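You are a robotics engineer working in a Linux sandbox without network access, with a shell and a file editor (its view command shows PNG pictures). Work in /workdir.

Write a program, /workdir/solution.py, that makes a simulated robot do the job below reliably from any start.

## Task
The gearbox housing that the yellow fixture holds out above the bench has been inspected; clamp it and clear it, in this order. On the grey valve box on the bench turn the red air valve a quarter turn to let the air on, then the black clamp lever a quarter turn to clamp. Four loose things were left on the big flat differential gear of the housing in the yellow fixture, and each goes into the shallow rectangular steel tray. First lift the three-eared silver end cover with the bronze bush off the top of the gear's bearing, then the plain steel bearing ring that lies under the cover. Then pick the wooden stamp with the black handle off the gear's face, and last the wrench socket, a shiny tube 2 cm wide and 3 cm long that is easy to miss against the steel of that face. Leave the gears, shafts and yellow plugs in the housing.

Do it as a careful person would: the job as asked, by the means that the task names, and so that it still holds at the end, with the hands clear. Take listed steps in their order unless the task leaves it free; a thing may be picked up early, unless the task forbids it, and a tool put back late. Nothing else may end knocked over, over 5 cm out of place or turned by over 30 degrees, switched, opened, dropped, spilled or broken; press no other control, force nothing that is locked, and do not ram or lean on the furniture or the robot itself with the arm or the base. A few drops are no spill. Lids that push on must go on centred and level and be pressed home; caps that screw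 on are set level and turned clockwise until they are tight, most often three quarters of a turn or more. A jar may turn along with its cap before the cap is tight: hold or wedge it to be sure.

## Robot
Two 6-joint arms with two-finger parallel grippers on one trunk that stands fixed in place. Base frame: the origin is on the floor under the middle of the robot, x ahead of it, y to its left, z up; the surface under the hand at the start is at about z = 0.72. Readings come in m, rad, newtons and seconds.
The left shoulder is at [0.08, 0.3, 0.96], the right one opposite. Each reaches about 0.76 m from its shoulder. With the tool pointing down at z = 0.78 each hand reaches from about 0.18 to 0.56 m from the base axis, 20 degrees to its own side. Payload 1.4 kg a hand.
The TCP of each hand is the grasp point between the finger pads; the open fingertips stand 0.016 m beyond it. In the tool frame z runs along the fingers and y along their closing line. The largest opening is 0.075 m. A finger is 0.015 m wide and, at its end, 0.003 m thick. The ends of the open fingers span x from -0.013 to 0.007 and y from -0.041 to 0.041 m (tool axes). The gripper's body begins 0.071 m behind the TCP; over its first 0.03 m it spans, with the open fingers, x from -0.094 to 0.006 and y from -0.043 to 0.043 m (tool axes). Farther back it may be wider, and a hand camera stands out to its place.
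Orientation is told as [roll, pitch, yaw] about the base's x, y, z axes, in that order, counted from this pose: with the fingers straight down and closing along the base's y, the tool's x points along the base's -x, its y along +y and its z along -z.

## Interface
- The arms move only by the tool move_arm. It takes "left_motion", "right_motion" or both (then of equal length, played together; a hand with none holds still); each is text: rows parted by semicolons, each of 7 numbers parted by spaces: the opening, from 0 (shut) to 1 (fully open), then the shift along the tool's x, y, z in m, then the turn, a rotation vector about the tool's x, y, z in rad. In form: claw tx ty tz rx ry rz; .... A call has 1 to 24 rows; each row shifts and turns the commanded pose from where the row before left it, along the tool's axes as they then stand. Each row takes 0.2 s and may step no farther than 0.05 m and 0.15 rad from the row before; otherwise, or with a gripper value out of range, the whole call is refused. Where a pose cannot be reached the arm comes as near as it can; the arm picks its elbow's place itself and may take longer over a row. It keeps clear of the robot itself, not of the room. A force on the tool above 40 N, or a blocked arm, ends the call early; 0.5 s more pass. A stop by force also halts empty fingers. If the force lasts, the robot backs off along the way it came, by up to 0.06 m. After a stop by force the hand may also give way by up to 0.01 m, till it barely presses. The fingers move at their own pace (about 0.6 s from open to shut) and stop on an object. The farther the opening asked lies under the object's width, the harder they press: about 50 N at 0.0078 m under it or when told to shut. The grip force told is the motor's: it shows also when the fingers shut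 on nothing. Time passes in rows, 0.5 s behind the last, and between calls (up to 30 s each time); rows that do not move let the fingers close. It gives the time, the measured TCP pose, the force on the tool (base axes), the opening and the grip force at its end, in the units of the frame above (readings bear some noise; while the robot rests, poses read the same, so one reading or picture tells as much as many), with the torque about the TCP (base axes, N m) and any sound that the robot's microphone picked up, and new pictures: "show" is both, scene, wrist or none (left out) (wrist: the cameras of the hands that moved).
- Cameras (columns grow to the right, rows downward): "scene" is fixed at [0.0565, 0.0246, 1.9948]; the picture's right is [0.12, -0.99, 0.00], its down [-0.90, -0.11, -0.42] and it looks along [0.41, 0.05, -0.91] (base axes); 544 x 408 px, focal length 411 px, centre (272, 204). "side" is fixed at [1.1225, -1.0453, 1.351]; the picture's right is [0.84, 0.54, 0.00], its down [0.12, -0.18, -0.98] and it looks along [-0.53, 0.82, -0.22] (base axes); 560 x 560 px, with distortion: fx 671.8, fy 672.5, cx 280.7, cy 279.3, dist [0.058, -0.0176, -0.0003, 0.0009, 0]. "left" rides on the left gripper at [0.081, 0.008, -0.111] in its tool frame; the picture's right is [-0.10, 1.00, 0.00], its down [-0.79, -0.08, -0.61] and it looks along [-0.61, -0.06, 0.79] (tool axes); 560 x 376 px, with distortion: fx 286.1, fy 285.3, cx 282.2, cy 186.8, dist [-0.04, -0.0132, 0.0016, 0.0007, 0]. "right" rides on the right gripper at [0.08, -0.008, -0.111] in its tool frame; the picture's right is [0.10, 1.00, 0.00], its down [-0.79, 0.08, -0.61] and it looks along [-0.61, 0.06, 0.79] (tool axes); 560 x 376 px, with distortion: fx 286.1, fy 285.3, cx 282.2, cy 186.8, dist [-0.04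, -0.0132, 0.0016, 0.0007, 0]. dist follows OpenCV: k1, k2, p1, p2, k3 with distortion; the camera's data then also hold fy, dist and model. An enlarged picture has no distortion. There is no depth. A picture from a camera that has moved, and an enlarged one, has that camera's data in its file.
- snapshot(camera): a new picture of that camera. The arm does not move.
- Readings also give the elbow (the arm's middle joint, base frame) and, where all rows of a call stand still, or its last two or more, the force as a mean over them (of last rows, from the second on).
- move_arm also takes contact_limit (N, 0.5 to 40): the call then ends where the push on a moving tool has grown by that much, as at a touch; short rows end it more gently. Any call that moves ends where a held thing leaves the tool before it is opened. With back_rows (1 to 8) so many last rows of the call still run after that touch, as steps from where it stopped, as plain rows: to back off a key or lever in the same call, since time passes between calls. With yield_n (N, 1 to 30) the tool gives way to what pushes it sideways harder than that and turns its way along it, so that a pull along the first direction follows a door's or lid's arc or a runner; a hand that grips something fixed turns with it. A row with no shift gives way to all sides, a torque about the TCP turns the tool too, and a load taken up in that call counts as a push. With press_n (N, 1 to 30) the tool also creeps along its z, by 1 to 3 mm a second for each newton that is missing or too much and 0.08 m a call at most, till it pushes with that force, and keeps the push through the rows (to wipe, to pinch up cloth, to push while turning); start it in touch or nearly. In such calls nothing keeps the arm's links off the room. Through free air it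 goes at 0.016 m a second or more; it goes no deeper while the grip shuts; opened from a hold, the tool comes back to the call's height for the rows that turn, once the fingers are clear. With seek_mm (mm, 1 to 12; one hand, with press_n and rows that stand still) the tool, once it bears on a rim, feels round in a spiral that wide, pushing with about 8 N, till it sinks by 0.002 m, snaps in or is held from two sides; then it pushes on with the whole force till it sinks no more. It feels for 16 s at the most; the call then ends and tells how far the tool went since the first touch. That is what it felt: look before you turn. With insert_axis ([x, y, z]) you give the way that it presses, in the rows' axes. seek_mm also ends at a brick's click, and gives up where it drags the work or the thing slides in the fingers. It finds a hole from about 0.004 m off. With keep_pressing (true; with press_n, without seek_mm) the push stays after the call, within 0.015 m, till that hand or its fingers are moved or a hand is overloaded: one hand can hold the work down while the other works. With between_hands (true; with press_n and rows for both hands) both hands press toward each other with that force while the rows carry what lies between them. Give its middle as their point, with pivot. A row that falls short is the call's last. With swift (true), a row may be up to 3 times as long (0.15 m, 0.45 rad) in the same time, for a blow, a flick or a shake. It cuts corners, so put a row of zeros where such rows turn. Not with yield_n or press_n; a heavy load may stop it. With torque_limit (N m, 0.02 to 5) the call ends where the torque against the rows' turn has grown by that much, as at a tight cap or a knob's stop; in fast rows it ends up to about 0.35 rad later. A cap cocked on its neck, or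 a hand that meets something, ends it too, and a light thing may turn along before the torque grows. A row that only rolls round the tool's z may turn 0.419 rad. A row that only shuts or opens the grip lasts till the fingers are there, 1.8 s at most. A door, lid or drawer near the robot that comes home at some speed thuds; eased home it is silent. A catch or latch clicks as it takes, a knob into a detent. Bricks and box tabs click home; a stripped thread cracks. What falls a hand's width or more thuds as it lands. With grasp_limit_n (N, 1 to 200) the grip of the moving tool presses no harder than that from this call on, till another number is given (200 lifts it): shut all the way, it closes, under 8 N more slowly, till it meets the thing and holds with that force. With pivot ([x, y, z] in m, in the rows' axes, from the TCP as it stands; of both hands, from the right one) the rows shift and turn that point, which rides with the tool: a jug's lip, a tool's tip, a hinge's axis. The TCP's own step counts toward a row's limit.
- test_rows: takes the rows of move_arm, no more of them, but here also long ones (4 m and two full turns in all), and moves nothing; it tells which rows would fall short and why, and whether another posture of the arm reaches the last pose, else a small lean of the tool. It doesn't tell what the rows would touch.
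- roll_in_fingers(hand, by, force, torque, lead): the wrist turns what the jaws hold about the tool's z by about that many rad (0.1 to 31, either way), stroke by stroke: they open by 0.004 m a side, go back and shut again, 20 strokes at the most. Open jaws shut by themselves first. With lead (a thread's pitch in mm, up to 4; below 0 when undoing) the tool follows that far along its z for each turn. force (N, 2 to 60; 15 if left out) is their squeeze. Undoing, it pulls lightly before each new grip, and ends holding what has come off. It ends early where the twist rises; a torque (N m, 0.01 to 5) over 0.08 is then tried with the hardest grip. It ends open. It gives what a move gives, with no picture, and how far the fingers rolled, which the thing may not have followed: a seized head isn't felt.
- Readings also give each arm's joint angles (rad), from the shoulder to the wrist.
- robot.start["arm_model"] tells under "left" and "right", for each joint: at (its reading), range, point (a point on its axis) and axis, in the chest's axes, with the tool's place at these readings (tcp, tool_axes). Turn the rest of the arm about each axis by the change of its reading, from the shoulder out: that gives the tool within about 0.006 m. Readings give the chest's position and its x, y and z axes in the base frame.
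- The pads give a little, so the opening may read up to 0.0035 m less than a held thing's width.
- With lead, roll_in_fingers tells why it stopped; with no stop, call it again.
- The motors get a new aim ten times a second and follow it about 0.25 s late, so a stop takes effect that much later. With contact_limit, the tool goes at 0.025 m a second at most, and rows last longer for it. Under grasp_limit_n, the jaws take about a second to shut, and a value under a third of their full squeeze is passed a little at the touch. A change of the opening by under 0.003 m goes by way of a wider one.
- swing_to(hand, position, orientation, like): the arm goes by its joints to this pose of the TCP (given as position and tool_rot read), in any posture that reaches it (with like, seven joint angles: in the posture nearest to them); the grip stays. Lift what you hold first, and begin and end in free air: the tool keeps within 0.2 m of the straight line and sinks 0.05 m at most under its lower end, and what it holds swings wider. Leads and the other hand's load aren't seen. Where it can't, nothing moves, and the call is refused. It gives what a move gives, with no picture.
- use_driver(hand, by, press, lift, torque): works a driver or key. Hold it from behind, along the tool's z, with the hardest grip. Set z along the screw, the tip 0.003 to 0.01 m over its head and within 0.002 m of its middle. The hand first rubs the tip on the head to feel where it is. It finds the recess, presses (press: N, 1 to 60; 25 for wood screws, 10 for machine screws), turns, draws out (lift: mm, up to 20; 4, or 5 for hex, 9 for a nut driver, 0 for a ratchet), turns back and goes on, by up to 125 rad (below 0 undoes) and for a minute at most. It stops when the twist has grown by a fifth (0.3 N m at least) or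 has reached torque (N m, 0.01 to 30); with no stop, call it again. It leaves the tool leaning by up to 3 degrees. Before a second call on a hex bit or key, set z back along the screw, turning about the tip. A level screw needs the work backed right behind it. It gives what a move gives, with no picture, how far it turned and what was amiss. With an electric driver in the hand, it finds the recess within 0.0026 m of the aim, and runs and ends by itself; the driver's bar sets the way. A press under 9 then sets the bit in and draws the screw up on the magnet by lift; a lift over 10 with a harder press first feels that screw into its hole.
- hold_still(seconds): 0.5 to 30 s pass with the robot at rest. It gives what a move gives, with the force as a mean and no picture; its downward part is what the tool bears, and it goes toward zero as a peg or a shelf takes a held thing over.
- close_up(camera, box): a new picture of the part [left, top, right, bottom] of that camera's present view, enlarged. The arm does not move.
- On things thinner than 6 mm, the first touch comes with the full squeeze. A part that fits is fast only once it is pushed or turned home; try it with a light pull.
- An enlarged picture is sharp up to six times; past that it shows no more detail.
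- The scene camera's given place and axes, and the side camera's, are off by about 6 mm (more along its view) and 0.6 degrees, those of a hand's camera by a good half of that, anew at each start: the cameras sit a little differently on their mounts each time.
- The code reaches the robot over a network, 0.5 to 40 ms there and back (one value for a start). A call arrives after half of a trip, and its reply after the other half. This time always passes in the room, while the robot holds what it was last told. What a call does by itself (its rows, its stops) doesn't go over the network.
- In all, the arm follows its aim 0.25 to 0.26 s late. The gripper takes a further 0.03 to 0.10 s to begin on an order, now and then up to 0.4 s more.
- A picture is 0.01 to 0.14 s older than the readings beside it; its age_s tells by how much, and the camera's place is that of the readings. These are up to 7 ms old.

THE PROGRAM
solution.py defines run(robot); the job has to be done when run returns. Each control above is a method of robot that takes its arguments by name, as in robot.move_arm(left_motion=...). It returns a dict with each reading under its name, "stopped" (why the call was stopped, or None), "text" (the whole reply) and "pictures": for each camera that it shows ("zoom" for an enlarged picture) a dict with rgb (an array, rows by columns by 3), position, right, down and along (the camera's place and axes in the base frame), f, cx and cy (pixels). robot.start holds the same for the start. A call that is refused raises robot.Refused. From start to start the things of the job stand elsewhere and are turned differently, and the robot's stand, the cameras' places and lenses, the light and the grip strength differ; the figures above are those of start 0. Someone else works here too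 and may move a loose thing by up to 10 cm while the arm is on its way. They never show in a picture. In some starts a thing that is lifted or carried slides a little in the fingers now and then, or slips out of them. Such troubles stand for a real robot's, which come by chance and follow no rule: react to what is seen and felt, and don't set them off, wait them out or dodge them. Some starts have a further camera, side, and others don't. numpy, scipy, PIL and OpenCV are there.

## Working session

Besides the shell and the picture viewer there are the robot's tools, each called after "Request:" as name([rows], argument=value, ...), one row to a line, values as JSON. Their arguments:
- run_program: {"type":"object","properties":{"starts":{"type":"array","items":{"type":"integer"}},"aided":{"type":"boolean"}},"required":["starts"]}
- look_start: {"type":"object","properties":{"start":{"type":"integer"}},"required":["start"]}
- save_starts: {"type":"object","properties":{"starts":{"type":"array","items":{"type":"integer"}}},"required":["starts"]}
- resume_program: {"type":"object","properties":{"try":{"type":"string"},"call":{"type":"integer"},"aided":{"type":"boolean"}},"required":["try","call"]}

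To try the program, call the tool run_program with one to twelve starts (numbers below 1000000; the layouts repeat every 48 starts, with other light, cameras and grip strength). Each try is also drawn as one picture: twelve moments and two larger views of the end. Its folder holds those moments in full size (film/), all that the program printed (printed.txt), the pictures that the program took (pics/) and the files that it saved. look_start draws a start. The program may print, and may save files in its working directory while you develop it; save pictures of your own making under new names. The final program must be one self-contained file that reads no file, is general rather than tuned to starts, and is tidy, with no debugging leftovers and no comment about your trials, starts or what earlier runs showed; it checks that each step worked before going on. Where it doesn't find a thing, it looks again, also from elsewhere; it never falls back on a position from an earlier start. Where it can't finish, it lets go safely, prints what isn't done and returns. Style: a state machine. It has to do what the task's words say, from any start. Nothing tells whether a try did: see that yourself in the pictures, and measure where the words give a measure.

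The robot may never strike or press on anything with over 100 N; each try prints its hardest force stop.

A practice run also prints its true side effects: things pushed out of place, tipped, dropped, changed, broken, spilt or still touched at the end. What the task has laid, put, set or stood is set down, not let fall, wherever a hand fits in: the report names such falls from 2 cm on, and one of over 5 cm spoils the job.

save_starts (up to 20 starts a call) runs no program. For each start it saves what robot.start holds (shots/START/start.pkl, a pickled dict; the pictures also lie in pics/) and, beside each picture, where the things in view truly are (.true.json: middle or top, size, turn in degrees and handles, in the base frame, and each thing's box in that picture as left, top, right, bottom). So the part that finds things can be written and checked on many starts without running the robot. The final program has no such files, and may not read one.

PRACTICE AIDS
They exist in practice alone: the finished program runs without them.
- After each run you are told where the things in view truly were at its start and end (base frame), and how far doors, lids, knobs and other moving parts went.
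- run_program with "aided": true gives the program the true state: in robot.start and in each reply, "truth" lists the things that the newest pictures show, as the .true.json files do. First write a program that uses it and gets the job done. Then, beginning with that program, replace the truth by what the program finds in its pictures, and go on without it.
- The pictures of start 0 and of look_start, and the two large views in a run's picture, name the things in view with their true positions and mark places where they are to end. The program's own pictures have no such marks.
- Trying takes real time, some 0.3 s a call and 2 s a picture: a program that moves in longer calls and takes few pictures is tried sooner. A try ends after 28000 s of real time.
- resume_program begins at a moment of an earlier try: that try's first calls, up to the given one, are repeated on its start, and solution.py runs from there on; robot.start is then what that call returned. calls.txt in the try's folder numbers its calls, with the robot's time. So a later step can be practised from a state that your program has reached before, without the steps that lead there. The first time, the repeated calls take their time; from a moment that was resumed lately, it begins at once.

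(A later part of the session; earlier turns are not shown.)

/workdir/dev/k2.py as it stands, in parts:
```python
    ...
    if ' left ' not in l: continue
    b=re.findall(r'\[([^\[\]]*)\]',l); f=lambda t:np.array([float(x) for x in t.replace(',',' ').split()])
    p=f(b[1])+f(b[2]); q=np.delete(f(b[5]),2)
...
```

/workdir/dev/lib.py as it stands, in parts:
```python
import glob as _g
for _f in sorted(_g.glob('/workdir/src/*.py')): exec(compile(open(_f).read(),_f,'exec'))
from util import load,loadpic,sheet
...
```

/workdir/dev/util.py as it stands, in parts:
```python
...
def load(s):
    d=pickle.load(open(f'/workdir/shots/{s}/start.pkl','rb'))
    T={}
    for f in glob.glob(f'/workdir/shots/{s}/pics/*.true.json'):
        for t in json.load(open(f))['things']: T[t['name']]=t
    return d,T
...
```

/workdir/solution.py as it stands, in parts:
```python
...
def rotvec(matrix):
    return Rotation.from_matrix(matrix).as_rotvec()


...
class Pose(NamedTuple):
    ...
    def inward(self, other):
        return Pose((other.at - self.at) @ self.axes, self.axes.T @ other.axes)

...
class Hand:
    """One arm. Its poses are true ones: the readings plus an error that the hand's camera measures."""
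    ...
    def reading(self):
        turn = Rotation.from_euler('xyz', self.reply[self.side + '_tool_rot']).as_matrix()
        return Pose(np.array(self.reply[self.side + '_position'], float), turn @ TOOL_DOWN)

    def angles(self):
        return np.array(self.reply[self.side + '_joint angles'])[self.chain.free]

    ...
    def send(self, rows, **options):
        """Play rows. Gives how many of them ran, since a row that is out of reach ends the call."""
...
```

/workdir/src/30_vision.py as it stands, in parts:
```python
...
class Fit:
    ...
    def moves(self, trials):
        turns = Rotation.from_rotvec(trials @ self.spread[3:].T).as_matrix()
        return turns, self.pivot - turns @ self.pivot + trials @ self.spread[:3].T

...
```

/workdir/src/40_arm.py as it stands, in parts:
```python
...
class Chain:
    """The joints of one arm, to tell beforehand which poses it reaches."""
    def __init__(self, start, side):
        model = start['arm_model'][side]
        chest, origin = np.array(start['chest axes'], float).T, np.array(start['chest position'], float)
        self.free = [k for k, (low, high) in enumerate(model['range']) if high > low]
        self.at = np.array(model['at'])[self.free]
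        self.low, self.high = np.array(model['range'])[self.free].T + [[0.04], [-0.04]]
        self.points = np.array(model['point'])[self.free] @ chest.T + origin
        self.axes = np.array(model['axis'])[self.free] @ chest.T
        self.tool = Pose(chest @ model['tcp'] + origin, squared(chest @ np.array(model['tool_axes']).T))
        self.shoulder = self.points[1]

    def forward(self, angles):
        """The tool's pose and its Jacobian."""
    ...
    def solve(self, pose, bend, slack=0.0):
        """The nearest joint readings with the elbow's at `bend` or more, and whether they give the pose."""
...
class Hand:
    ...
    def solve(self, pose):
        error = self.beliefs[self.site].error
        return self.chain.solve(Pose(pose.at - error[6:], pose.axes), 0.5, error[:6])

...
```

```bash
cd /workdir; cut -c1-260 runs/024_start4/log.txt | tail -60
```

```text
[ 75.1]   move [ 660.2 -246.1  794. ] dip 50 miss [-3.5  1.2 -3.5] lag [-17.3  -7.6  -9.1] w 0.0 elbow 1.155
[ 76.1]   move [ 660.2 -246.1  794. ] dip 50 miss [-3.3  1.2 -3.6] lag [-20.7  -6.5 -12.5] w 0.0 elbow 1.155
[ 77.0]   move [ 660.2 -246.1  794. ] dip 50 miss [-3.1  1.1 -3.8] lag [-23.8  -5.4 -16.2] w 0.0 elbow 1.154
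[ 78.8]   move [ 663.3 -247.2  797.7] dip 49 miss [-1.8 -1.1  0. ] lag [-1.8 -1.1  0.1] w 0.0 elbow 1.162
[ 79.9]   move [ 665.  -246.2  857.7] dip 48 miss [ 3.9 -0.1 11.7] lag [ 4.   0.  11.6] w 0.0 elbow 1.091
[ 79.9] STATE view_levers end cover real 94
[ 81.5]   move [ 563.2 -166.8  890. ] dip 62 miss [-3.5  2.8  4.4] lag [-3.5  2.6  4.4] w 0.0 elbow 1.203
[ 81.5]     TRUTH black clamp lever [ 630. -221.  794.] None None
[ 81.5]   register levers 10 e 0.81 off [ 9.1 -4.   3.6] [-0.4 -1.9  3. ] change [ 0.  -0.1  0. ] [-0.1 -0.1 -0. ] q [-0.9 -0.1 -0.2 -1.7 -0.9  2.2] [ 0.5 -1.9  0.2]
[ 81.5]   seek other2 [11] at [ 640.7 -208. ] yaw -91 moved [0. 0.] e 0.64 t 0.75
[ 81.5] STATE leave_levers end cover real 99
[ 87.3]   move [ 272.8 -529.7  980.1] dip 80 miss [ 1.  -4.2 -5.9] lag [-2.5 -1.6 -1.5] w 75.0 elbow 1.634
[ 87.3] STATE view_gear end cover real 101
[ 91.3]   move [ 450.8  295.8 1270. ] dip 30 miss [ 3.3  1.1 -1.8] lag [ 3.3  1.1 -1.8] w 69.2 elbow 0.693
[ 91.3]   seek bearing end cover [12] at [683.1 290. ] yaw 0 moved [ 2.3 -3. ] e 0.58 t 0.37
[ 91.3]   seek inspection stamp [13] at [612.2 252.9] yaw -59 moved [-68.6 -40.1] e 0.55 t 0.38
[ 91.3]   seek inspection stamp [14] at [612.2 252.9] yaw -59 moved [-0. -0.] e 0.54 t 0.38
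[ 91.3]   register gear 15 e 0.35 off [-9.9 -3.3 20.9] [-0.2 -3.9 -2.3] change [-9.9 -3.3 20.9] [-0.2 -3.9 -2.3] q [-0.3 -1.1 -0.9 -1.9  0.   2.1] [-7.9 -3.6  2.2]
[ 91.3] STATE approach end cover real 115
[ 91.3]   plan_grip [ 679.2  289.2 1233.9] heading 11 dip 6 gap -0.1 local 
[101.9]   move [ 591.3  272.1 1273.3] dip 6 miss [-1.4 -1.7 -2.6] lag [ 1.8 -1.  -4.2] w 69.2 elbow 0.979
[101.9]   register gear 16 e 0.53 off [-15.2  -5.8  20.2] [-0.  -4.4 -3.2] change [-3.8 -3.8 -6.4] [ 0.2 -0.7  0.2] q [ 0.1 -0.8 -0.2 -3.8  0.2  1.7] [-16.3  -4.3  -2.7]
[101.9]   seek bearing end cover [17] at [681.6 289.9] yaw 0 moved [-1.5 -0.1] e 0.37 t 0.61
[105.4]   move [ 625.5  278.7 1258. ] dip 6 miss [2.9 2.6 5.6] lag [4.6 1.8 2.1] w 69.2 elbow 0.836
[105.4]   register gear 18 e 0.47 off [-15.   -8.7  19.1] [ 0.2 -4.  -3.6] change [-0.2 -2.8 -1.5] [ 0.2  0.5 -0.4] q [ 0.3 -0.8 -0.2 -3.2  0.2  2.3] [-15.7  -4.6  -2.4]
[105.4]   seek bearing end cover [19] at [682.  289.7] yaw 0 moved [-1.1 -0.3] e 0.35 t 0.42
[109.2]   move [ 646.   282.7 1248.8] dip 6 miss [-2.4  0.4 -7.6] lag [ 1.8  2.2 -5.5] w 69.2 elbow 0.621
[109.2]   register gear 20 e 0.52 off [-17.8  -7.9  17.3] [ 0.6 -3.7 -3.8] change [-2.3  0.9 -2.3] [ 0.5  0.4 -0.3] q [ 0.2 -0.7 -0.4 -2.8 -0.4  2.8] [-18.2  -2.8  -3.1]
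[109.2]   seek bearing end cover [21] at [681.3 289.3] yaw 0 moved [-1.8 -0.7] e 0.31 t 0.19
[109.2] STATE close_in end cover real 132
[113.0]   move [ 661.6  285.8 1241.8] dip 6 miss [1.1 0.2 4.8] lag [ 3.1  2.3 -0.6] w 69.2 elbow 0.503
[114.5]   move [ 679.2  289.2 1233.9] dip 6 miss [ 2.9 -0.2 14.1] lag [ 6.5  2.  14.7] w 69.2 elbow 0.386
[117.0]   move [ 630.4  279.7 1256.1] dip 6 miss [ -8.   -4.  -15.6] lag [-2.7 -1.9 -0.2] w 69.2 elbow 0.771
[118.7]   move [ 646.   282.7 1248.5] dip 6 miss [ 4.1  0.6 -5.1] lag [ 1.3 -1.3 -5.4] w 69.2 elbow 0.611
[118.7] STATE close_in end cover real 141
[120.0]   move [ 661.6  285.8 1241.8] dip 6 miss [0.8 3.1 4.3] lag [ 2.3  1.8 -1.1] w 69.2 elbow 0.466
[121.5]   move [ 679.2  289.2 1233.9] dip 6 miss [7.  4.8 0.1] lag [9.1 6.6 0.4] w 69.2 elbow 0.443
[123.4]   move [ 630.4  279.7 1256.1] dip 6 miss [-12.3  -6.4 -15. ] lag [ -4.4   0.3 -14. ] w 69.2 elbow 0.726
[125.0]   move [ 646.   282.7 1248.5] dip 6 miss [ 6.2 -1.9  7.8] lag [ 2.3 -1.7 -6.5] w 69.2 elbow 0.67
[125.0] STATE close_in end cover real 148
[126.4]   move [ 661.6  285.8 1241.8] dip 6 miss [-2.5  2.  10.4] lag [0.3 0.3 3.8] w 69.2 elbow 0.452
[127.8]   move [ 679.2  289.2 1233.9] dip 6 miss [  4.5   1.8 -13.4] lag [ 3.9  2.2 -8. ] w 69.2 elbow 0.386
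[129.8]   move [ 630.4  279.7 1256.1] dip 6 miss [ -1.9  -3.2 -42.4] lag [ -0.6  -0.8 -49.6] w 69.2 elbow 0.768
[131.5]   move [ 646.   282.7 1248.5] dip 6 miss [ 2.5  0.1 13.9] lag [  3.   -0.5 -16.4] w 69.2 elbow 0.628
[131.5] STATE close_in end cover real 156
[132.9]   move [ 661.6  285.8 1241.8] dip 6 miss [-6.3  4.5 28.2] lag [-2.1  3.9 11.6] w 69.2 elbow 0.408
[134.8]   move [ 679.2  289.2 1233.9] dip 6 miss [ 6.  -0.3 -9.8] lag [3.1 3.6 3.4] w 69.2 elbow 0.468
[136.7]   move [ 630.4  279.7 1256.1] dip 6 miss [ -7.2  -3.7 -13. ] lag [-5.2 -0.  -9.2] w 69.2 elbow 0.754
[138.3]   move [ 646.   282.7 1248.5] dip 6 miss [ 7.2 -0.5  5.8] lag [ 2.7 -0.5 -3.8] w 69.2 elbow 0.609
[138.3] STATE close_in end cover real 163
[139.6]   move [ 661.6  285.8 1241.8] dip 6 miss [-2.7  2.8 11.6] lag [0.5 2.2 7.7] w 69.2 elbow 0.403
[141.0]   move [ 679.2  289.2 1233.9] dip 6 miss [  6.8   3.8 -20.9] lag [  6.    6.2 -11.5] w 69.2 elbow 0.438
[143.0]   move [ 630.4  279.7 1256.1] dip 6 miss [ -8.1  -5.8 -17.4] lag [ -3.6   0.5 -28.4] w 69.2 elbow 0.785
[144.7]   move [ 646.   282.7 1248.5] dip 6 miss [ 2.1 -1.5 12.8] lag [ -0.5  -1.1 -16. ] w 69.2 elbow 0.56
[144.7] STATE close_in end cover real 171
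[146.1]   move [ 661.6  285.8 1241.8] dip 6 miss [4.5 2.1 5.6] lag [  4.4   1.  -10.5] w 69.2 elbow 0.499
[147.5]   move [ 679.2  289.2 1233.9] dip 6 miss [ 0.8  6.2 32.8] lag [ 6.5  7.  23.2] w 69.2 elbow 0.361
[150.3]   move [ 630.4  279.7 1256.1] dip 6 miss [-11.9  -7.1 -17.9] lag [-6.8  0.   5.9] w 69.2 elbow 0.74
[152.1]   move [ 646.   282.7 1248.5] dip 6 miss [ 8.4 -1.5 -9.9] lag [ 1.4 -1.4 -4.2] w 69.2 elbow 0.6
[152.1] END real 181
```

```bash
cd /workdir; awk -F'[][]' '$2+0>=91' runs/024_start4/moves.txt | cut -c1-330 | head -50
```

```text
[ 91.3] left 16 cmd [ 450.8  295.8 1270. ] read-cmd [-3.3 -1.1  1.8] [ 0.2 -0.2 -0.1] F [2.8 0.9 5.9] w 69.2 [0.02, 0.15, 0.0, 0.69, 1.25, 1.57, -0.0] []
[101.9] left 9 cmd [ 605.9  274.8 1245.2] read-cmd [-1.8  1.   4.2] [-0.4  0.1 -0.2] F [-5.4  0.8 -3.8] w 69.2 [0.14, 0.32, 0.0, 0.98, 0.46, 1.9, 0.01] []
[105.4] left 4 cmd [ 641.9  283.8 1234. ] read-cmd [-4.6 -1.8 -2.1] [-0.2  0.6  0.1] F [-6.3 -0.9 -4. ] w 69.2 [0.12, 0.46, 0.0, 0.84, 0.48, 1.88, 0.0] []
[109.2] left 5 cmd [ 665.7  293.3 1231.3] read-cmd [-1.8 -2.2  5.5] [-0.4 -0.4  0.1] F [ 0.4 -0.5  0.7] w 69.2 [0.09, 0.6, 0.0, 0.62, 0.51, 1.86, -0.01] []
[113.0] left 4 cmd [ 680.9  295.9 1219.2] read-cmd [-3.1 -2.3  0.6] [-0.3  0.5 -0.1] F [-9.2 -1.  -5.6] w 69.2 [0.09, 0.7, 0.0, 0.5, 0.57, 1.85, -0.02] []
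[114.5] left 4 cmd [ 699.6  299.5 1217.2] read-cmd [ -6.5  -2.  -14.7] [ 0.6  4.3 -0.1] F [-11.2   0.6  -4.5] w 69.2 [0.08, 0.79, 0.0, 0.39, 0.6, 1.85, -0.04] []
[117.0] left 9 cmd [ 654.5  289.6 1253.9] read-cmd [2.7 1.9 0.2] [ 0.  -0.9 -0.1] F [-4.   2.4 -4.6] w 69.2 [0.1, 0.51, 0.0, 0.77, 0.37, 1.87, -0.02] []
[118.7] left 5 cmd [ 660.8  288.8 1231. ] read-cmd [-1.3  1.3  5.4] [ 0.  -0.7 -0.2] F [3.8 0.8 3.6] w 69.2 [0.1, 0.6, 0.0, 0.61, 0.54, 1.87, -0.02] []
[120.0] left 4 cmd [ 680.4  292.5 1219.2] read-cmd [-2.3 -1.8  1.1] [ 0.1  0.4 -0.3] F [ 0.6 -0.5  2.1] w 69.2 [0.09, 0.71, 0.0, 0.47, 0.59, 1.86, -0.02] []
[121.5] left 4 cmd [ 698.8  299.  1216.7] read-cmd [-9.1 -6.6 -0.4] [-0.   1.9 -0.6] F [-9.9 -0.6 -3. ] w 69.2 [0.09, 0.75, 0.0, 0.44, 0.55, 1.85, -0.02] []
[123.4] left 7 cmd [ 657.1  294.2 1239.6] read-cmd [ 4.4 -0.3 14. ] [-0.5 -3.3  0.1] F [-5.7  0.7 -4.1] w 69.2 [0.09, 0.54, 0.0, 0.73, 0.39, 1.88, -0.02] []
[125.0] left 5 cmd [ 659.1  290.9 1217.3] read-cmd [-2.3  1.7  6.5] [-0.1 -1.1  0.2] F [-1.4  1.4  0.2] w 69.2 [0.1, 0.58, 0.0, 0.67, 0.54, 1.87, -0.02] []
[126.4] left 4 cmd [ 681.4  292.1 1218. ] read-cmd [-0.3 -0.3 -3.8] [0.2 0.7 0.2] F [ 8.4 -0.5  5.1] w 69.2 [0.09, 0.73, 0.0, 0.45, 0.59, 1.86, -0.02] []
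[127.8] left 4 cmd [ 696.8  297.6 1221.6] read-cmd [-3.9 -2.2  8. ] [-0.1 -0.5  0.1] F [ 5.5 -1.6  6.5] w 69.2 [0.08, 0.77, 0.0, 0.39, 0.54, 1.85, -0.02] []
[129.8] left 7 cmd [ 651.9  289.7 1231.2] read-cmd [ 0.6  0.8 49.6] [ -1.4 -10.2   0.4] F [-3.4  1.1 -0.9] w 69.2 [0.1, 0.49, 0.0, 0.77, 0.32, 1.88, -0.01] []
[131.5] left 6 cmd [ 663.2  290.2 1201.3] read-cmd [-3.   0.5 16.4] [-0.4 -2.9  0.4] F [-5.5  0.5 -3.4] w 69.2 [0.1, 0.61, 0.0, 0.63, 0.57, 1.87, -0.02] []
[132.9] left 4 cmd [ 682.1  293.3 1208.2] read-cmd [  2.1  -3.9 -11.6] [ 0.2  1.8 -0.2] F [ 8.5 -1.1  4.2] w 69.2 [0.09, 0.77, 0.0, 0.41, 0.65, 1.86, -0.02] []
[134.8] left 6 cmd [ 694.4  301.1 1229.4] read-cmd [-3.1 -3.6 -3.4] [ 0.1  1.  -0.3] F [ 4.5 -0.6  3. ] w 69.2 [0.08, 0.73, 0.0, 0.47, 0.5, 1.84, -0.03] []
[136.7] left 7 cmd [ 651.   291.2 1242.5] read-cmd [5.2 0.  9.2] [-0.5 -3.4  0.1] F [ 0.8  1.7 -1. ] w 69.2 [0.1, 0.52, 0.0, 0.75, 0.4, 1.88, -0.01] []
[138.3] left 5 cmd [ 658.4  290.7 1222.1] read-cmd [-2.7  0.5  3.8] [-0.2 -0.5  0.1] F [-1.5  1.  -0.5] w 69.2 [0.1, 0.6, 0.0, 0.61, 0.59, 1.87, -0.02] []
[139.6] left 4 cmd [ 681.8  293.2 1220.8] read-cmd [-0.5 -2.2 -7.7] [ 0.1  1.8 -0.1] F [1.8 0.  2.5] w 69.2 [0.09, 0.75, 0.0, 0.4, 0.63, 1.86, -0.02] []
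[141.0] left 4 cmd [ 697.   299.5 1225.5] read-cmd [-6.  -6.2 11.5] [-0.1 -0.7 -0.3] F [ 4.  -0.3  8.3] w 69.2 [0.09, 0.74, 0.0, 0.44, 0.49, 1.85, -0.03] []
[143.0] left 7 cmd [ 653.9  293.8 1227.6] read-cmd [ 3.6 -0.5 28.4] [-0.5 -6.6 -0.2] F [2.8 0.6 3.2] w 69.2 [0.09, 0.51, 0.0, 0.78, 0.35, 1.87, -0.02] []
[144.7] left 6 cmd [ 660.   291.1 1202.9] read-cmd [ 0.5  1.1 16. ] [-0.2 -2.8 -0. ] F [6.8 0.4 5.2] w 69.2 [0.1, 0.64, 0.0, 0.56, 0.62, 1.87, -0.02] []
[146.1] left 4 cmd [ 678.6  292.7 1208.6] read-cmd [-4.4 -1.  10.5] [-0.1 -1.  -0.1] F [ 1.8 -0.7  4. ] w 69.2 [0.09, 0.69, 0.0, 0.5, 0.59, 1.86, -0.02] []
[147.5] left 4 cmd [ 700.9  298.2 1207.3] read-cmd [ -6.5  -7.  -23.2] [ 0.3  5.5 -0.3] F [-2.1 -2.   0.9] w 69.2 [0.09, 0.83, 0.0, 0.36, 0.64, 1.86, -0.02] []
[150.3] left 11 cmd [ 654.5  294.6 1262.3] read-cmd [ 6.8 -0.  -5.9] [-0.1 -0.4  0. ] F [ 2.6 -1.4 -1.9] w 69.2 [0.09, 0.53, 0.0, 0.74, 0.37, 1.87, -0.02] []
[152.1] left 6 cmd [ 656.7  290.7 1237.2] read-cmd [-1.4  1.4  4.2] [ 0.1 -0.3  0.2] F [-1.6  1.1 -2. ] w 69.2 [0.1, 0.59, 0.0, 0.6, 0.56, 1.87, -0.02] []
```

```bash
cd /workdir; cut -c1-230 runs/024_start8/log.txt | tail -42; head -40 runs/024_start8/log.txt | grep TRUTH
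```

```text
[352.5]   move [ 492.4  301.2 1216.4] dip 40 miss [8.7 5.1 7.9] lag [-16.1  -2.2 -15.2] w 42.0 elbow 0.522
[352.5] STATE close_in socket real 394
[353.9]   move [ 502.8  294.8 1201.1] dip 40 miss [-5.3 -1.6 -6.5] lag [-21.3  -3.9 -30.1] w 42.0 elbow 0.464
[355.4]   move [ 514.5  287.5 1183.6] dip 40 miss [9.5 1.9 9.9] lag [ -9.   -1.5 -12.8] w 42.0 elbow 0.564
[358.0]   move [ 481.9  307.7 1232.7] dip 40 miss [-3.9  0.3 12.1] lag [-11.8  -1.7  -8.7] w 42.0 elbow 0.473
[359.4]   move [ 492.4  301.2 1216.4] dip 40 miss [-6.7 -1.6 -8.3] lag [-16.8  -3.5 -26.6] w 42.0 elbow 0.428
[359.4] STATE close_in socket real 400
[361.4]   move [ 502.8  294.8 1201.1] dip 40 miss [-20.8  -2.8  -4.9] lag [-36.3  -5.8 -39.6] w 42.0 elbow 0.422
[362.6]   move [ 514.5  287.5 1183.6] dip 40 miss [3.6 1.  0.1] lag [-16.8  -2.3 -21.5] w 42.2 elbow 0.504
[362.6] STATE take socket real 403
[364.1]   jaws 0.0 0.0001 F [2.7 0.1 6.1]
[364.1] TROUBLE the fingers did not get the socket
[364.1] STATE recover socket real 405
[365.5]   jaws 0.56 0.0421 F [ 2.6 -0.4  1.2]
[369.5]   move [ 458.   316.4 1259. ] dip 42 miss [-6.1  2.2  8.2] lag [-0.4  2.   0.2] w 42.1 elbow 0.461
[369.5] STATE view_gear socket real 410
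[371.4]   move [ 349.4  270.7 1270. ] dip 30 miss [ 0.4 -1.  -4.6] lag [ 0.5  0.9 -4.6] w 42.1 elbow 0.988
[371.4]     TRUTH socket [ 483.  285. 1168.] -116.0 [1.152, 1.184]
[371.4]   odd_spot [ 645.1  272.9 1161. ] 0.51
[371.4] TROUBLE the socket is not on the gear
[371.4] STATE recover socket real 413
[371.4] STATE view_gear socket real 413
[372.9]   move [ 349.4  270.7 1270. ] dip 30 miss [ 0.6 -0.3  4.5] lag [0.6 0.5 0.3] w 42.1 elbow 1.028
[372.9]   odd_spot [ 645.1  272.9 1161. ] 0.50
[372.9] TROUBLE the socket is not on the gear
[372.9] STATE recover socket real 416
[372.9] STATE view_gear socket real 416
[374.3]   move [ 349.4  270.7 1270. ] dip 30 miss [-0.6 -0.2  1.7] lag [-0.2  0.3  2. ] w 42.1 elbow 1.019
[374.3]   odd_spot [ 489.1  237.9 1161. ] 0.49
[374.3] TROUBLE the socket is not on the gear
[374.3] STATE recover socket real 419
[374.3] STATE view_gear socket real 419
[375.7]   move [ 349.4  270.7 1270. ] dip 30 miss [ 1.1  0.4 -2.2] lag [ 1.1  0.7 -0.3] w 42.1 elbow 1.0
[375.7]   odd_spot [ 645.1  272.9 1161. ] 0.51
[375.7] TROUBLE the socket is not on the gear
[375.7] STATE recover socket real 422
[375.7] STATE view_gear socket real 422
[377.2]   move [ 349.4  270.7 1270. ] dip 30 miss [0.  0.2 1.5] lag [1.  0.9 1.3] w 42.1 elbow 1.021
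[377.2]   odd_spot [ 645.1  272.9 1161. ] 0.53
[377.2] TROUBLE the socket is not on the gear
[377.2] STATE recover socket real 425
[377.2] END real 425
[  0.0]     TRUTH red air valve [ 530. -146.  794.] None None
[  0.0]     TRUTH black clamp lever [ 546. -255.  794.] None None
[  0.0]     TRUTH bearing end cover [ 580.  246. 1227.] -90.0 [1.217, 1.237]
[  0.0]     TRUTH steel drip tray [ 307. -179.  732.] -163.0 [0.72, 0.745]
[  0.0]     TRUTH bearing outer ring [ 577.  249. 1209.] -90.0 [1.201, 1.217]
[  0.0]     TRUTH inspection stamp [ 508.  208. 1195.] -59.0 [1.161, 1.229]
[  0.0]     TRUTH socket [ 515.  290. 1175.] -90.0 [1.161, 1.189]
```

```bash
cd /workdir/dev; cat lib.py | head -60; cat > jl.py <<'EOF'
import sys,re,pickle,numpy as np
sys.path.insert(0,'/workdir/dev')
import glob
src=''.join(open(f).read() for f in sorted(glob.glob('/workdir/src/*.py')))
exec(src)
np.set_printoptions(suppress=True,linewidth=220,precision=1)
st=pickle.load(open('/workdir/shots/4/start.pkl','rb'))
print(st['arm_model']['left']['range'], st['arm_model']['left']['point'], st['arm_model']['left']['tcp'],st['arm_model']['left']['axis'])
ch={s:Chain(st,s) for s in('left','right')}
run=sys.argv[1]; t0=float(sys.argv[2]); t1=float(sys.argv[3])
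prev={}
for l in open(f'/workdir/runs/{run}/moves.txt'):
    t=float(l[1:l.index(']')]); side=l.split(']')[1].split()[0]; n=int(l.split(']')[1].split()[1])
    g=re.findall(r'\[([^\[\]]*)\]',l)
    f=lambda s:np.array([float(x) for x in s.replace(',',' ').split()])
    cmd,d,r,F,q=map(f,g[1:6]); q=q[ch[side].free]
    J=ch[side].forward(q)[1]
    dq=np.linalg.solve(J,np.r_[d/1000,np.radians(r)])
    qc=q-dq
    if t0<=t<=t1 and side in prev:
        print('%6.1f'%t,side[0],'%2d'%n,'dcmd',np.array2string(np.degrees(qc-prev[side]),formatter={'float':lambda x:'%6.1f'%x}),'read-cmd',np.array2string(np.degrees(dq),formatter={'float':lambda x:'%5.1f'%x}),'F',F)
    prev[side]=qc
EOF
python jl.py 024_start4 80 160
```

```text
import glob as _g
for _f in sorted(_g.glob('/workdir/src/*.py')): exec(compile(open(_f).read(),_f,'exec'))
from util import load,loadpic,sheet
import glob,time,pickle,json
np.set_printoptions(suppress=True,linewidth=200,precision=4)
def draw(view,pairs,s=1,flip=False,col=(255,0,0),im=None,txt=None):
    if im is None: im=cv2.resize(view.rgb,None,fx=s,fy=s,interpolation=cv2.INTER_CUBIC) if s!=1 else view.rgb.copy()
    if pairs is not None and len(pairs):
      for u,v in np.rint((view.pixels(pairs[:,0])+0.5)*s-0.5).astype(int):
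        if 0<=u<im.shape[1] and 0<=v<im.shape[0]: im[v,u]=col; im[v,max(u-1,0)]=col
    if flip: im=im[::-1,::-1].copy()
    if txt: cv2.putText(im,txt,(4,16),0,0.5,(255,255,0),1,cv2.LINE_AA)
    return im
def truth_things(T):
    g=np.array(T['bearing outer ring']['centre']); yaw=T['bearing outer ring']['yaw']+90
    gear=Thing(GEAR+HOUSING,[g[0],g[1],FACE_Z],yaw)
    foot=lambda n:[*T[n]['centre'][:2],T[n]['foot_top_z'][0]]
    return dict(gear=gear,ring=Thing(RING,foot('bearing outer ring')),cover=Thing(COVER,foot('bearing end cover')),
      stamp=Thing(STAMP,foot('inspection stamp'),T['inspection stamp']['yaw']),socket=Thing(SOCKET,foot('socket')),
      tray=Thing(TRAY,foot('steel drip tray'),T['steel drip tray']['yaw']),box=Thing(VALVE_BOX,T['red air valve']['pivot'],yaw),
      red=Thing(lever('red'),T['red air valve']['pivot'],yaw-90),black=Thing(lever('black'),T['black clamp lever']['pivot'],yaw))

def show(view,things,s=1,flip=False,txt=None,others=()):
    return draw(view,Sketch(view,things,others,0,3000).pairs,s,flip,txt=txt)

SH={'COVER':COVER,'RING':RING,'STAMP':STAMP,'SOCKET':SOCKET,'TRAY':TRAY,'VALVE_BOX':VALVE_BOX,'gear':GEAR+HOUSING,'red':lever('red'),'black':lever('black')}
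def loadlook(f):
    L=pickle.load(open(f,'rb')); rgb=cv2.imdecode(L['jpg'],1)
    a=L['axes']; v=View(dict(position=L['eye'],right=a[:,0],down=a[:,1],along=a[:,2],f=L['f'],cx=L['centre'][0]+.5,cy=L['centre'][1]+.5,rgb=rgb))
    L['view']=v; L['th']=[Thing(SH[n],at,yaw) for n,at,yaw in L['things']]; L['names']=[t[0] for t in L['things']]; L['file']=f
    return L
def crop(view,things,box,s,txt=None):
    im=show(view,things,s); x0,y0,x1,y1=box; im=im[y0*s:y1*s,x0*s:x1*s][::-1,::-1].copy()
    if txt: cv2.putText(im,txt,(4,16),0,0.5,(255,255,0),1,cv2.LINE_AA)
    return im
[[-2.58309, 3.01942], [-1.53589, 2.05949], [0.0, 0.0], [0.03491, 3.05433], [-1.53589, 1.53589], [0.03491, 3.10669], [-2.05949, 2.05949]] [[0.06, 0.3, -0.0409], [0.08, 0.3001, 0.0], [0.08, 0.3001, 0.0], [0.1969, 0.3007, 0.2367], [0.4415, 0.302, 0.1754], [0.4807, 0.3023, 0.1012], [0.441, 0.3018, 0.0661]] [0.3963, 0.301, -0.0647] [[0.0, 0.0, -1.0], [-0.0054, 1.0, 0.0], [0.0, 0.0, 0.0], [-0.0054, 1.0, 0.0], [-0.0054, 1.0, 0.0], [1.0, 0.0054, -0.0052], [0.0051, 0.0067, 1.0]]
  81.5 r  5 dcmd [  10.3  -11.8    8.1   17.3    2.9    3.2] read-cmd [ -0.5   1.0  -0.8  -0.1  -0.6  -0.8] F [7.2 1.4 2.2]
  87.3 r 15 dcmd [ -63.5  -34.0   24.2   24.9   -0.2    5.5] read-cmd [  0.6   0.1  -0.4   0.3   0.2   0.5] F [-2.   2.7 -0.7]
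 101.9 l  9 dcmd [   7.4    8.9   18.5  -46.7   19.7    0.2] read-cmd [ -0.3   0.2  -1.6   1.5  -0.5   0.3] F [-5.4  0.8 -3.8]
 105.4 l  4 dcmd [  -1.7    9.3  -11.0    2.4   -2.0   -0.6] read-cmd [  0.3  -1.0   1.5   0.3   0.3   0.4] F [-6.3 -0.9 -4. ]
 109.2 l  5 dcmd [  -1.7    6.6   -9.3    0.8   -1.1   -0.6] read-cmd [  0.3   0.4  -1.8   1.1   0.3   0.4] F [ 0.4 -0.5  0.7]
 113.0 l  4 dcmd [   0.0    6.3   -8.2    3.3   -0.3   -0.5] read-cmd [  0.2  -0.2  -0.5   1.2   0.1   0.4] F [-9.2 -1.  -5.6]
 114.5 l  4 dcmd [  -0.7    3.0   -2.6   -3.6   -0.2   -0.6] read-cmd [  0.3   2.0  -4.2   6.5   0.3  -0.2] F [-11.2   0.6  -4.5]
 117.0 l  9 dcmd [   1.8  -13.9   16.3   -4.7    1.8    1.1] read-cmd [ -0.3  -0.2   1.3  -2.0  -0.4  -0.1] F [-4.   2.4 -4.6]
 118.7 l  5 dcmd [  -0.1    5.4   -7.9    8.1   -0.0    0.0] read-cmd [ -0.2  -0.4   0.0  -0.3  -0.4  -0.1] F [3.8 0.8 3.6]
 120.0 l  4 dcmd [  -0.9    5.8   -7.1    1.3   -0.8   -0.1] read-cmd [  0.2   0.1  -0.9   1.2  -0.1  -0.1] F [ 0.6 -0.5  2.1]
 121.5 l  4 dcmd [  -0.5    3.4   -2.4   -4.2   -0.7   -0.3] read-cmd [  0.7  -1.0  -0.2   3.1   0.0   0.2] F [-9.9 -0.6 -3. ]
 123.4 l  7 dcmd [   0.7  -13.6   17.6   -3.4    1.7   -0.0] read-cmd [ -0.0   0.5  -1.2  -2.6   0.1   0.2] F [-5.7  0.7 -4.1]
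 125.0 l  5 dcmd [   0.7    4.0   -5.9    7.2   -0.6    0.2] read-cmd [ -0.1  -1.2   1.3  -1.3   0.1   0.0] F [-1.4  1.4  0.2]
 126.4 l  4 dcmd [  -0.8    7.3  -11.4    1.1   -0.8    0.1] read-cmd [  0.1   0.1   0.1   0.5   0.3  -0.1] F [ 8.4 -0.5  5.1]
 127.8 l  4 dcmd [  -0.8    2.0   -0.8   -4.1   -0.6   -0.2] read-cmd [  0.3   0.4  -2.6   1.7   0.4   0.1] F [ 5.5 -1.6  6.5]
 129.8 l  7 dcmd [   1.5  -14.8   20.2   -2.6    1.7    0.3] read-cmd [ -0.0  -0.8  -1.0  -8.4   0.4   0.4] F [-3.4  1.1 -0.9]
 131.5 l  6 dcmd [  -0.1    8.0  -10.9    8.7   -0.6   -0.4] read-cmd [  0.1  -2.0   1.9  -2.8   0.4   0.2] F [-5.5  0.5 -3.4]
 132.9 l  4 dcmd [  -0.9    5.2   -8.3   -0.4   -0.3    0.2] read-cmd [  0.4   2.0  -2.5   2.3   0.2   0.0] F [ 8.5 -1.1  4.2]
 134.8 l  6 dcmd [  -0.6    0.8   -0.9   -6.6   -1.0   -0.5] read-cmd [  0.4  -1.1   1.8   0.2   0.1  -0.0] F [ 4.5 -0.6  3. ]
 136.7 l  7 dcmd [   1.6  -12.6   16.0   -0.7    2.3    1.0] read-cmd [ -0.1  -0.5   1.9  -4.8   0.0   0.2] F [ 0.8  1.7 -1. ]
 138.3 l  5 dcmd [  -0.0    5.2   -7.4    6.8   -0.6   -0.6] read-cmd [ -0.0  -1.0   1.2  -0.7   0.0   0.2] F [-1.5  1.  -0.5]
 139.6 l  4 dcmd [  -0.8    5.5   -7.1   -1.9   -0.6    0.1] read-cmd [  0.2   2.1  -3.8   3.5   0.1   0.1] F [1.8 0.  2.5]
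 141.0 l  4 dcmd [  -0.5    1.6    0.8   -6.2   -0.9   -0.6] read-cmd [  0.7  -0.1  -2.3   1.7   0.4   0.1] F [ 4.  -0.3  8.3]
 143.0 l  7 dcmd [   0.7  -12.4   16.2    0.4    1.8    0.8] read-cmd [ -0.0  -0.9   0.9  -6.7  -0.2  -0.1] F [2.8 0.6 3.2]
 144.7 l  6 dcmd [   0.7    7.0  -10.9   10.4   -0.1   -0.0] read-cmd [ -0.1  -0.4  -0.7  -1.7  -0.1  -0.1] F [6.8 0.4 5.2]
 146.1 l  4 dcmd [  -0.8    3.3   -3.8   -3.6   -0.7   -0.1] read-cmd [  0.1  -0.8  -0.4   0.2   0.0   0.0] F [ 1.8 -0.7  4. ]
 147.5 l  4 dcmd [  -0.6    4.1   -3.1   -4.8   -0.4   -0.3] read-cmd [  0.8   3.1  -5.3   7.9   0.4   0.3] F [-2.1 -2.   0.9]
 150.3 l 11 dcmd [   0.8  -14.8   15.6   -5.7    1.1    0.3] read-cmd [ -0.1   0.7   0.8  -1.9  -0.1   0.1] F [ 2.6 -1.4 -1.9]
 152.1 l  6 dcmd [   0.6    4.0   -6.1    8.4   -0.2    0.2] read-cmd [ -0.1   0.2  -1.1   0.6   0.1  -0.1] F [-1.6  1.1 -2. ]
```

```bash
cd /workdir; mkdir -p exp; cat > exp/e_joint.py <<'EOF'

def run(robot):
    np.set_printoptions(suppress=True, linewidth=220, precision=1)
    h = Hand(robot, 'left'); ch = h.chain
    out = open('exp.txt', 'w')
    S = {}
    def log(tag):
        q = h.angles(); J = ch.forward(q)[1]; r = h.reading()
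        d = np.r_[r.at - h.command.at, rotvec(r.axes @ h.command.axes.T)]
        w = np.r_[h.reply['left_contact_force'], h.reply['left_torque']]
        f = lambda a, fm='%6.2f': ' '.join(fm % x for x in a)
        print('%6.1f' % h.reply['time_s'], '%-10s' % tag, 'q', f(np.degrees(q[1:4])), '| err', f(np.degrees(np.linalg.solve(J, d))[1:4]), '| tau', f((J.T @ w)[1:4]), '| d', f(d[:3] * 1000, '%6.1f'), f(np.degrees(d[3:]), '%5.1f'), h.reply['stopped'] or '', file=out)
    def go(q, n):
        poses = [ch.forward(S['q'] + (q - S['q']) * k / n)[0] for k in range(n + 1)]
        rows = [a.inward(b) for a, b in zip(poses, poses[1:])]
        h.send([np.r_[r.at, rotvec(r.axes)] for r in rows]); S['q'] = q
    def hold(n=2, s=0.5):
        for _ in range(n):
            h.reply = robot.hold_still(seconds=s); log('hold')
    S['q'] = h.angles()
    go(np.array([-1.1, 0.1, 1.5, 0.6, 1.57, 0]), 20); log('start')
    go(np.array([-1.1, 0.5, 0.8, 0.46, 1.57, 0]), 14); log('start'); hold(4)
    for j in (3, 2, 1):
        e = np.eye(6)[j] * math.radians(1)
        for step in [1] * 7 + [-1] * 10:
            go(S['q'] + step * e, 1); log('j%d %+d' % (j, step))
        for step in (5, -5, 3, -3, 8, -8, 3):
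            go(S['q'] + step * e, 4); log('j%d %+d' % (j, step)); hold(2); hold(1, 3)
    out.close()
EOF
cat src/10*.py src/20*.py src/30*.py src/40*.py exp/e_joint.py > solution.py; python -m py_compile solution.py
```

```text
(no output)
```

Request:
run_program(starts=[4], aided=true)

```text
start 4: the program crashed; ended at 4 s after 1 calls; force stops 1, the hardest at 40 N; side effects: near housing is still touched; picture: runs/025_start4/film.png
truly, at the start (base frame, m): red air valve middle [0.63, -0.096, 0.794], turned to 0.0 degrees (shut 0.0, open 90.0); black clamp lever middle [0.646, -0.205, 0.794], turned to 90.0 degrees (shut 0.0, open 90.0); bearing end cover middle [0.68, 0.296, 1.227], turned -90.0 degrees; steel drip tray middle [0.426, -0.122, 0.732], turned -46.0 degrees; bearing outer ring middle [0.677, 0.299, 1.209], turned -90.0 degrees; inspection stamp middle [0.608, 0.258, 1.195], turned -59.0 degrees; socket middle [0.615, 0.34, 1.175], turned -90.0 degrees; taper roller bearing middle [0.61, 0.28, 0.735], turned -60.0 degrees; taper roller bearing middle [0.61, 0.36, 0.735], turned -90.0 degrees; taper roller bearing middle [0.61, 0.2, 0.735], turned -30.0 degrees; blue parts tray middle [0.66, 0.24, 0.729], turned -90.0 degrees; taper roller bearing middle [0.61, 0.12, 0.735], turned 0.0 degrees; differential gear middle [0.677, 0.299, 1.111], turned -39.0 degrees; gauge power key middle [0.678, -0.58, 0.855], slid to -0.0 (shut 0.0, open 0.002); short-pinion output shaft middle [0.732, 0.185, 1.082], turned -22.0 degrees; plugs drawer middle [0.436, -0.02, 0.597], slid to 0.0 (shut 0.0, open 0.36)
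truly, at the end (base frame, m): red air valve middle [0.63, -0.096, 0.794], turned to 0.0 degrees (shut 0.0, open 90.0); black clamp lever middle [0.646, -0.205, 0.794], turned to 90.0 degrees (shut 0.0, open 90.0); bearing end cover middle [0.68, 0.296, 1.227], turned -90.0 degrees; steel drip tray middle [0.426, -0.122, 0.732], turned -46.0 degrees; bearing outer ring middle [0.677, 0.299, 1.209], turned -90.0 degrees; inspection stamp middle [0.608, 0.258, 1.195], turned -59.0 degrees; socket middle [0.615, 0.34, 1.175], turned -90.0 degrees; input shaft middle [0.268, 0.71, 1.357], turned -16.0 degrees; gearbox housing middle [0.219, 0.787, 1.294], turned -67.0 degrees; wide-gear output shaft middle [0.285, 0.801, 1.312], turned -33.0 degrees; gauge power key middle [0.678, -0.58, 0.855], slid to -0.0 (shut 0.0, open 0.002); plugs drawer middle [0.436, -0.02, 0.597], slid to 0.0 (shut 0.0, open 0.36); short-pinion output shaft middle [0.158, 0.725, 1.314], turned -50.0 degrees; taper roller bearing middle [0.61, 0.36, 0.735], turned -90.0 degrees; gauge plunger middle [0.69, -0.58, 0.801], slid to -0.0 (shut 0.0, open 0.037); differential gear middle [0.677, 0.299, 1.111], turned -39.0 degrees
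truly, parts that move: red air valve turns from 0 (shut) to 90 (open) degrees: 0 at the start, 0 to 0 on the way, 0 at the end; black clamp lever turns from 0 (shut) to 90 (open) degrees: 90 at the start, 90 to 90 on the way, 90 at the end; gauge power key slides from 0 (shut) to 2 (open) mm: -0 at the start, -0 to -0 on the way, -0 at the end; plugs drawer slides from 0 (shut) to 360 (open) mm: 0 at the start, 0 to 0 on the way, 0 at the end; gauge plunger slides from 0 (shut) to 37 (open) mm: -0 at the start, -0 to -0 on the way, -0 at the end
Traceback (most recent call last):
  File "solution.py", line 657, in run
    go(np.array([-1.1, 0.1, 1.5, 0.6, 1.57, 0]), 20); log('start')
    ~~^^^^^^^^^^^^^^^^^^^^^^^^^^^^^^^^^^^^^^^^^^^^^^
  File "solution.py", line 652, in go
    h.send([np.r_[r.at, rotvec(r.axes)] for r in rows]); S['q'] = q
    ~~~~~~^^^^^^^^^^^^^^^^^^^^^^^^^^^^^^^^^^^^^^^^^^^^^
  File "solution.py", line 554, in send
    raise Trouble('the %s arm %s' % (self.side, stopped))
<run_path>.Trouble: the left arm stopped in row 16 (left hand): the force on the tool passed its limit at 40 N (the readings are from after the stop); the commanded pose is now the measured one
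```

```bash
cd /workdir; sed -i 's/np.array(\[-1.1, 0.1, 1.5/np.array([0.6, 0.1, 1.5/; s/np.array(\[-1.1, 0.5/np.array([0.6, 0.5/' exp/e_joint.py; cat src/10*.py src/20*.py src/30*.py src/40*.py exp/e_joint.py > solution.py; python -m py_compile solution.py
```

```text
(no output)
```

Request:
run_program(starts=[4], aided=true)

```text
start 4: the program ran to its end; ended at 198 s after 141 calls; force stops 0; side effects: none; picture: runs/026_start4/film.png
truly, at the start (base frame, m): red air valve middle [0.63, -0.096, 0.794], turned to 0.0 degrees (shut 0.0, open 90.0); black clamp lever middle [0.646, -0.205, 0.794], turned to 90.0 degrees (shut 0.0, open 90.0); bearing end cover middle [0.68, 0.296, 1.227], turned -90.0 degrees; steel drip tray middle [0.426, -0.122, 0.732], turned -46.0 degrees; bearing outer ring middle [0.677, 0.299, 1.209], turned -90.0 degrees; inspection stamp middle [0.608, 0.258, 1.195], turned -59.0 degrees; socket middle [0.615, 0.34, 1.175], turned -90.0 degrees; taper roller bearing middle [0.61, 0.28, 0.735], turned -60.0 degrees; taper roller bearing middle [0.61, 0.36, 0.735], turned -90.0 degrees; taper roller bearing middle [0.61, 0.2, 0.735], turned -30.0 degrees; blue parts tray middle [0.66, 0.24, 0.729], turned -90.0 degrees; taper roller bearing middle [0.61, 0.12, 0.735], turned 0.0 degrees; differential gear middle [0.677, 0.299, 1.111], turned -39.0 degrees; gauge power key middle [0.678, -0.58, 0.855], slid to -0.0 (shut 0.0, open 0.002); short-pinion output shaft middle [0.732, 0.185, 1.082], turned -22.0 degrees; plugs drawer middle [0.436, -0.02, 0.597], slid to 0.0 (shut 0.0, open 0.36)
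truly, at the end (base frame, m): red air valve middle [0.63, -0.096, 0.794], turned to 0.0 degrees (shut 0.0, open 90.0); black clamp lever middle [0.646, -0.205, 0.794], turned to 90.0 degrees (shut 0.0, open 90.0); bearing end cover middle [0.68, 0.296, 1.227], turned -90.0 degrees; steel drip tray middle [0.426, -0.122, 0.732], turned -46.0 degrees; bearing outer ring middle [0.677, 0.299, 1.209], turned -90.0 degrees; inspection stamp middle [0.608, 0.258, 1.195], turned -59.0 degrees; socket middle [0.615, 0.34, 1.175], turned -90.0 degrees; yellow dust plug middle [0.793, 0.103, 1.151], turned -66.0 degrees; short-pinion output shaft middle [0.732, 0.185, 1.082], turned -22.0 degrees; bronze bush middle [0.68, 0.296, 1.238], slid to 0.0 (shut 0.0, open 0.011); differential gear middle [0.677, 0.299, 1.111], turned -39.0 degrees; gauge power key middle [0.678, -0.58, 0.855], slid to -0.0 (shut 0.0, open 0.002); plugs drawer middle [0.436, -0.02, 0.597], slid to 0.0 (shut 0.0, open 0.36); gearbox housing middle [0.756, 0.268, 1.061], turned -39.0 degrees; gauge plunger middle [0.69, -0.58, 0.801], slid to -0.0 (shut 0.0, open 0.037); input shaft middle [0.836, 0.223, 1.125], turned 12.0 degrees
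truly, parts that move: red air valve turns from 0 (shut) to 90 (open) degrees: 0 at the start, 0 to 0 on the way, 0 at the end; black clamp lever turns from 0 (shut) to 90 (open) degrees: 90 at the start, 90 to 90 on the way, 90 at the end; gauge power key slides from 0 (shut) to 2 (open) mm: -0 at the start, -0 to -0 on the way, -0 at the end; plugs drawer slides from 0 (shut) to 360 (open) mm: 0 at the start, 0 to 0 on the way, 0 at the end; bronze bush slides from 0 (shut) to 11 (open) mm: 0 at the start, 0 to 0 on the way, 0 at the end; gauge plunger slides from 0 (shut) to 37 (open) mm: -0 at the start, -0 to -0 on the way, -0 at the end; gauge lifting lever turns from 0 (shut) to 60 (open) degrees: -0 at the start, -0 to -0 on the way, -0 at the end
```

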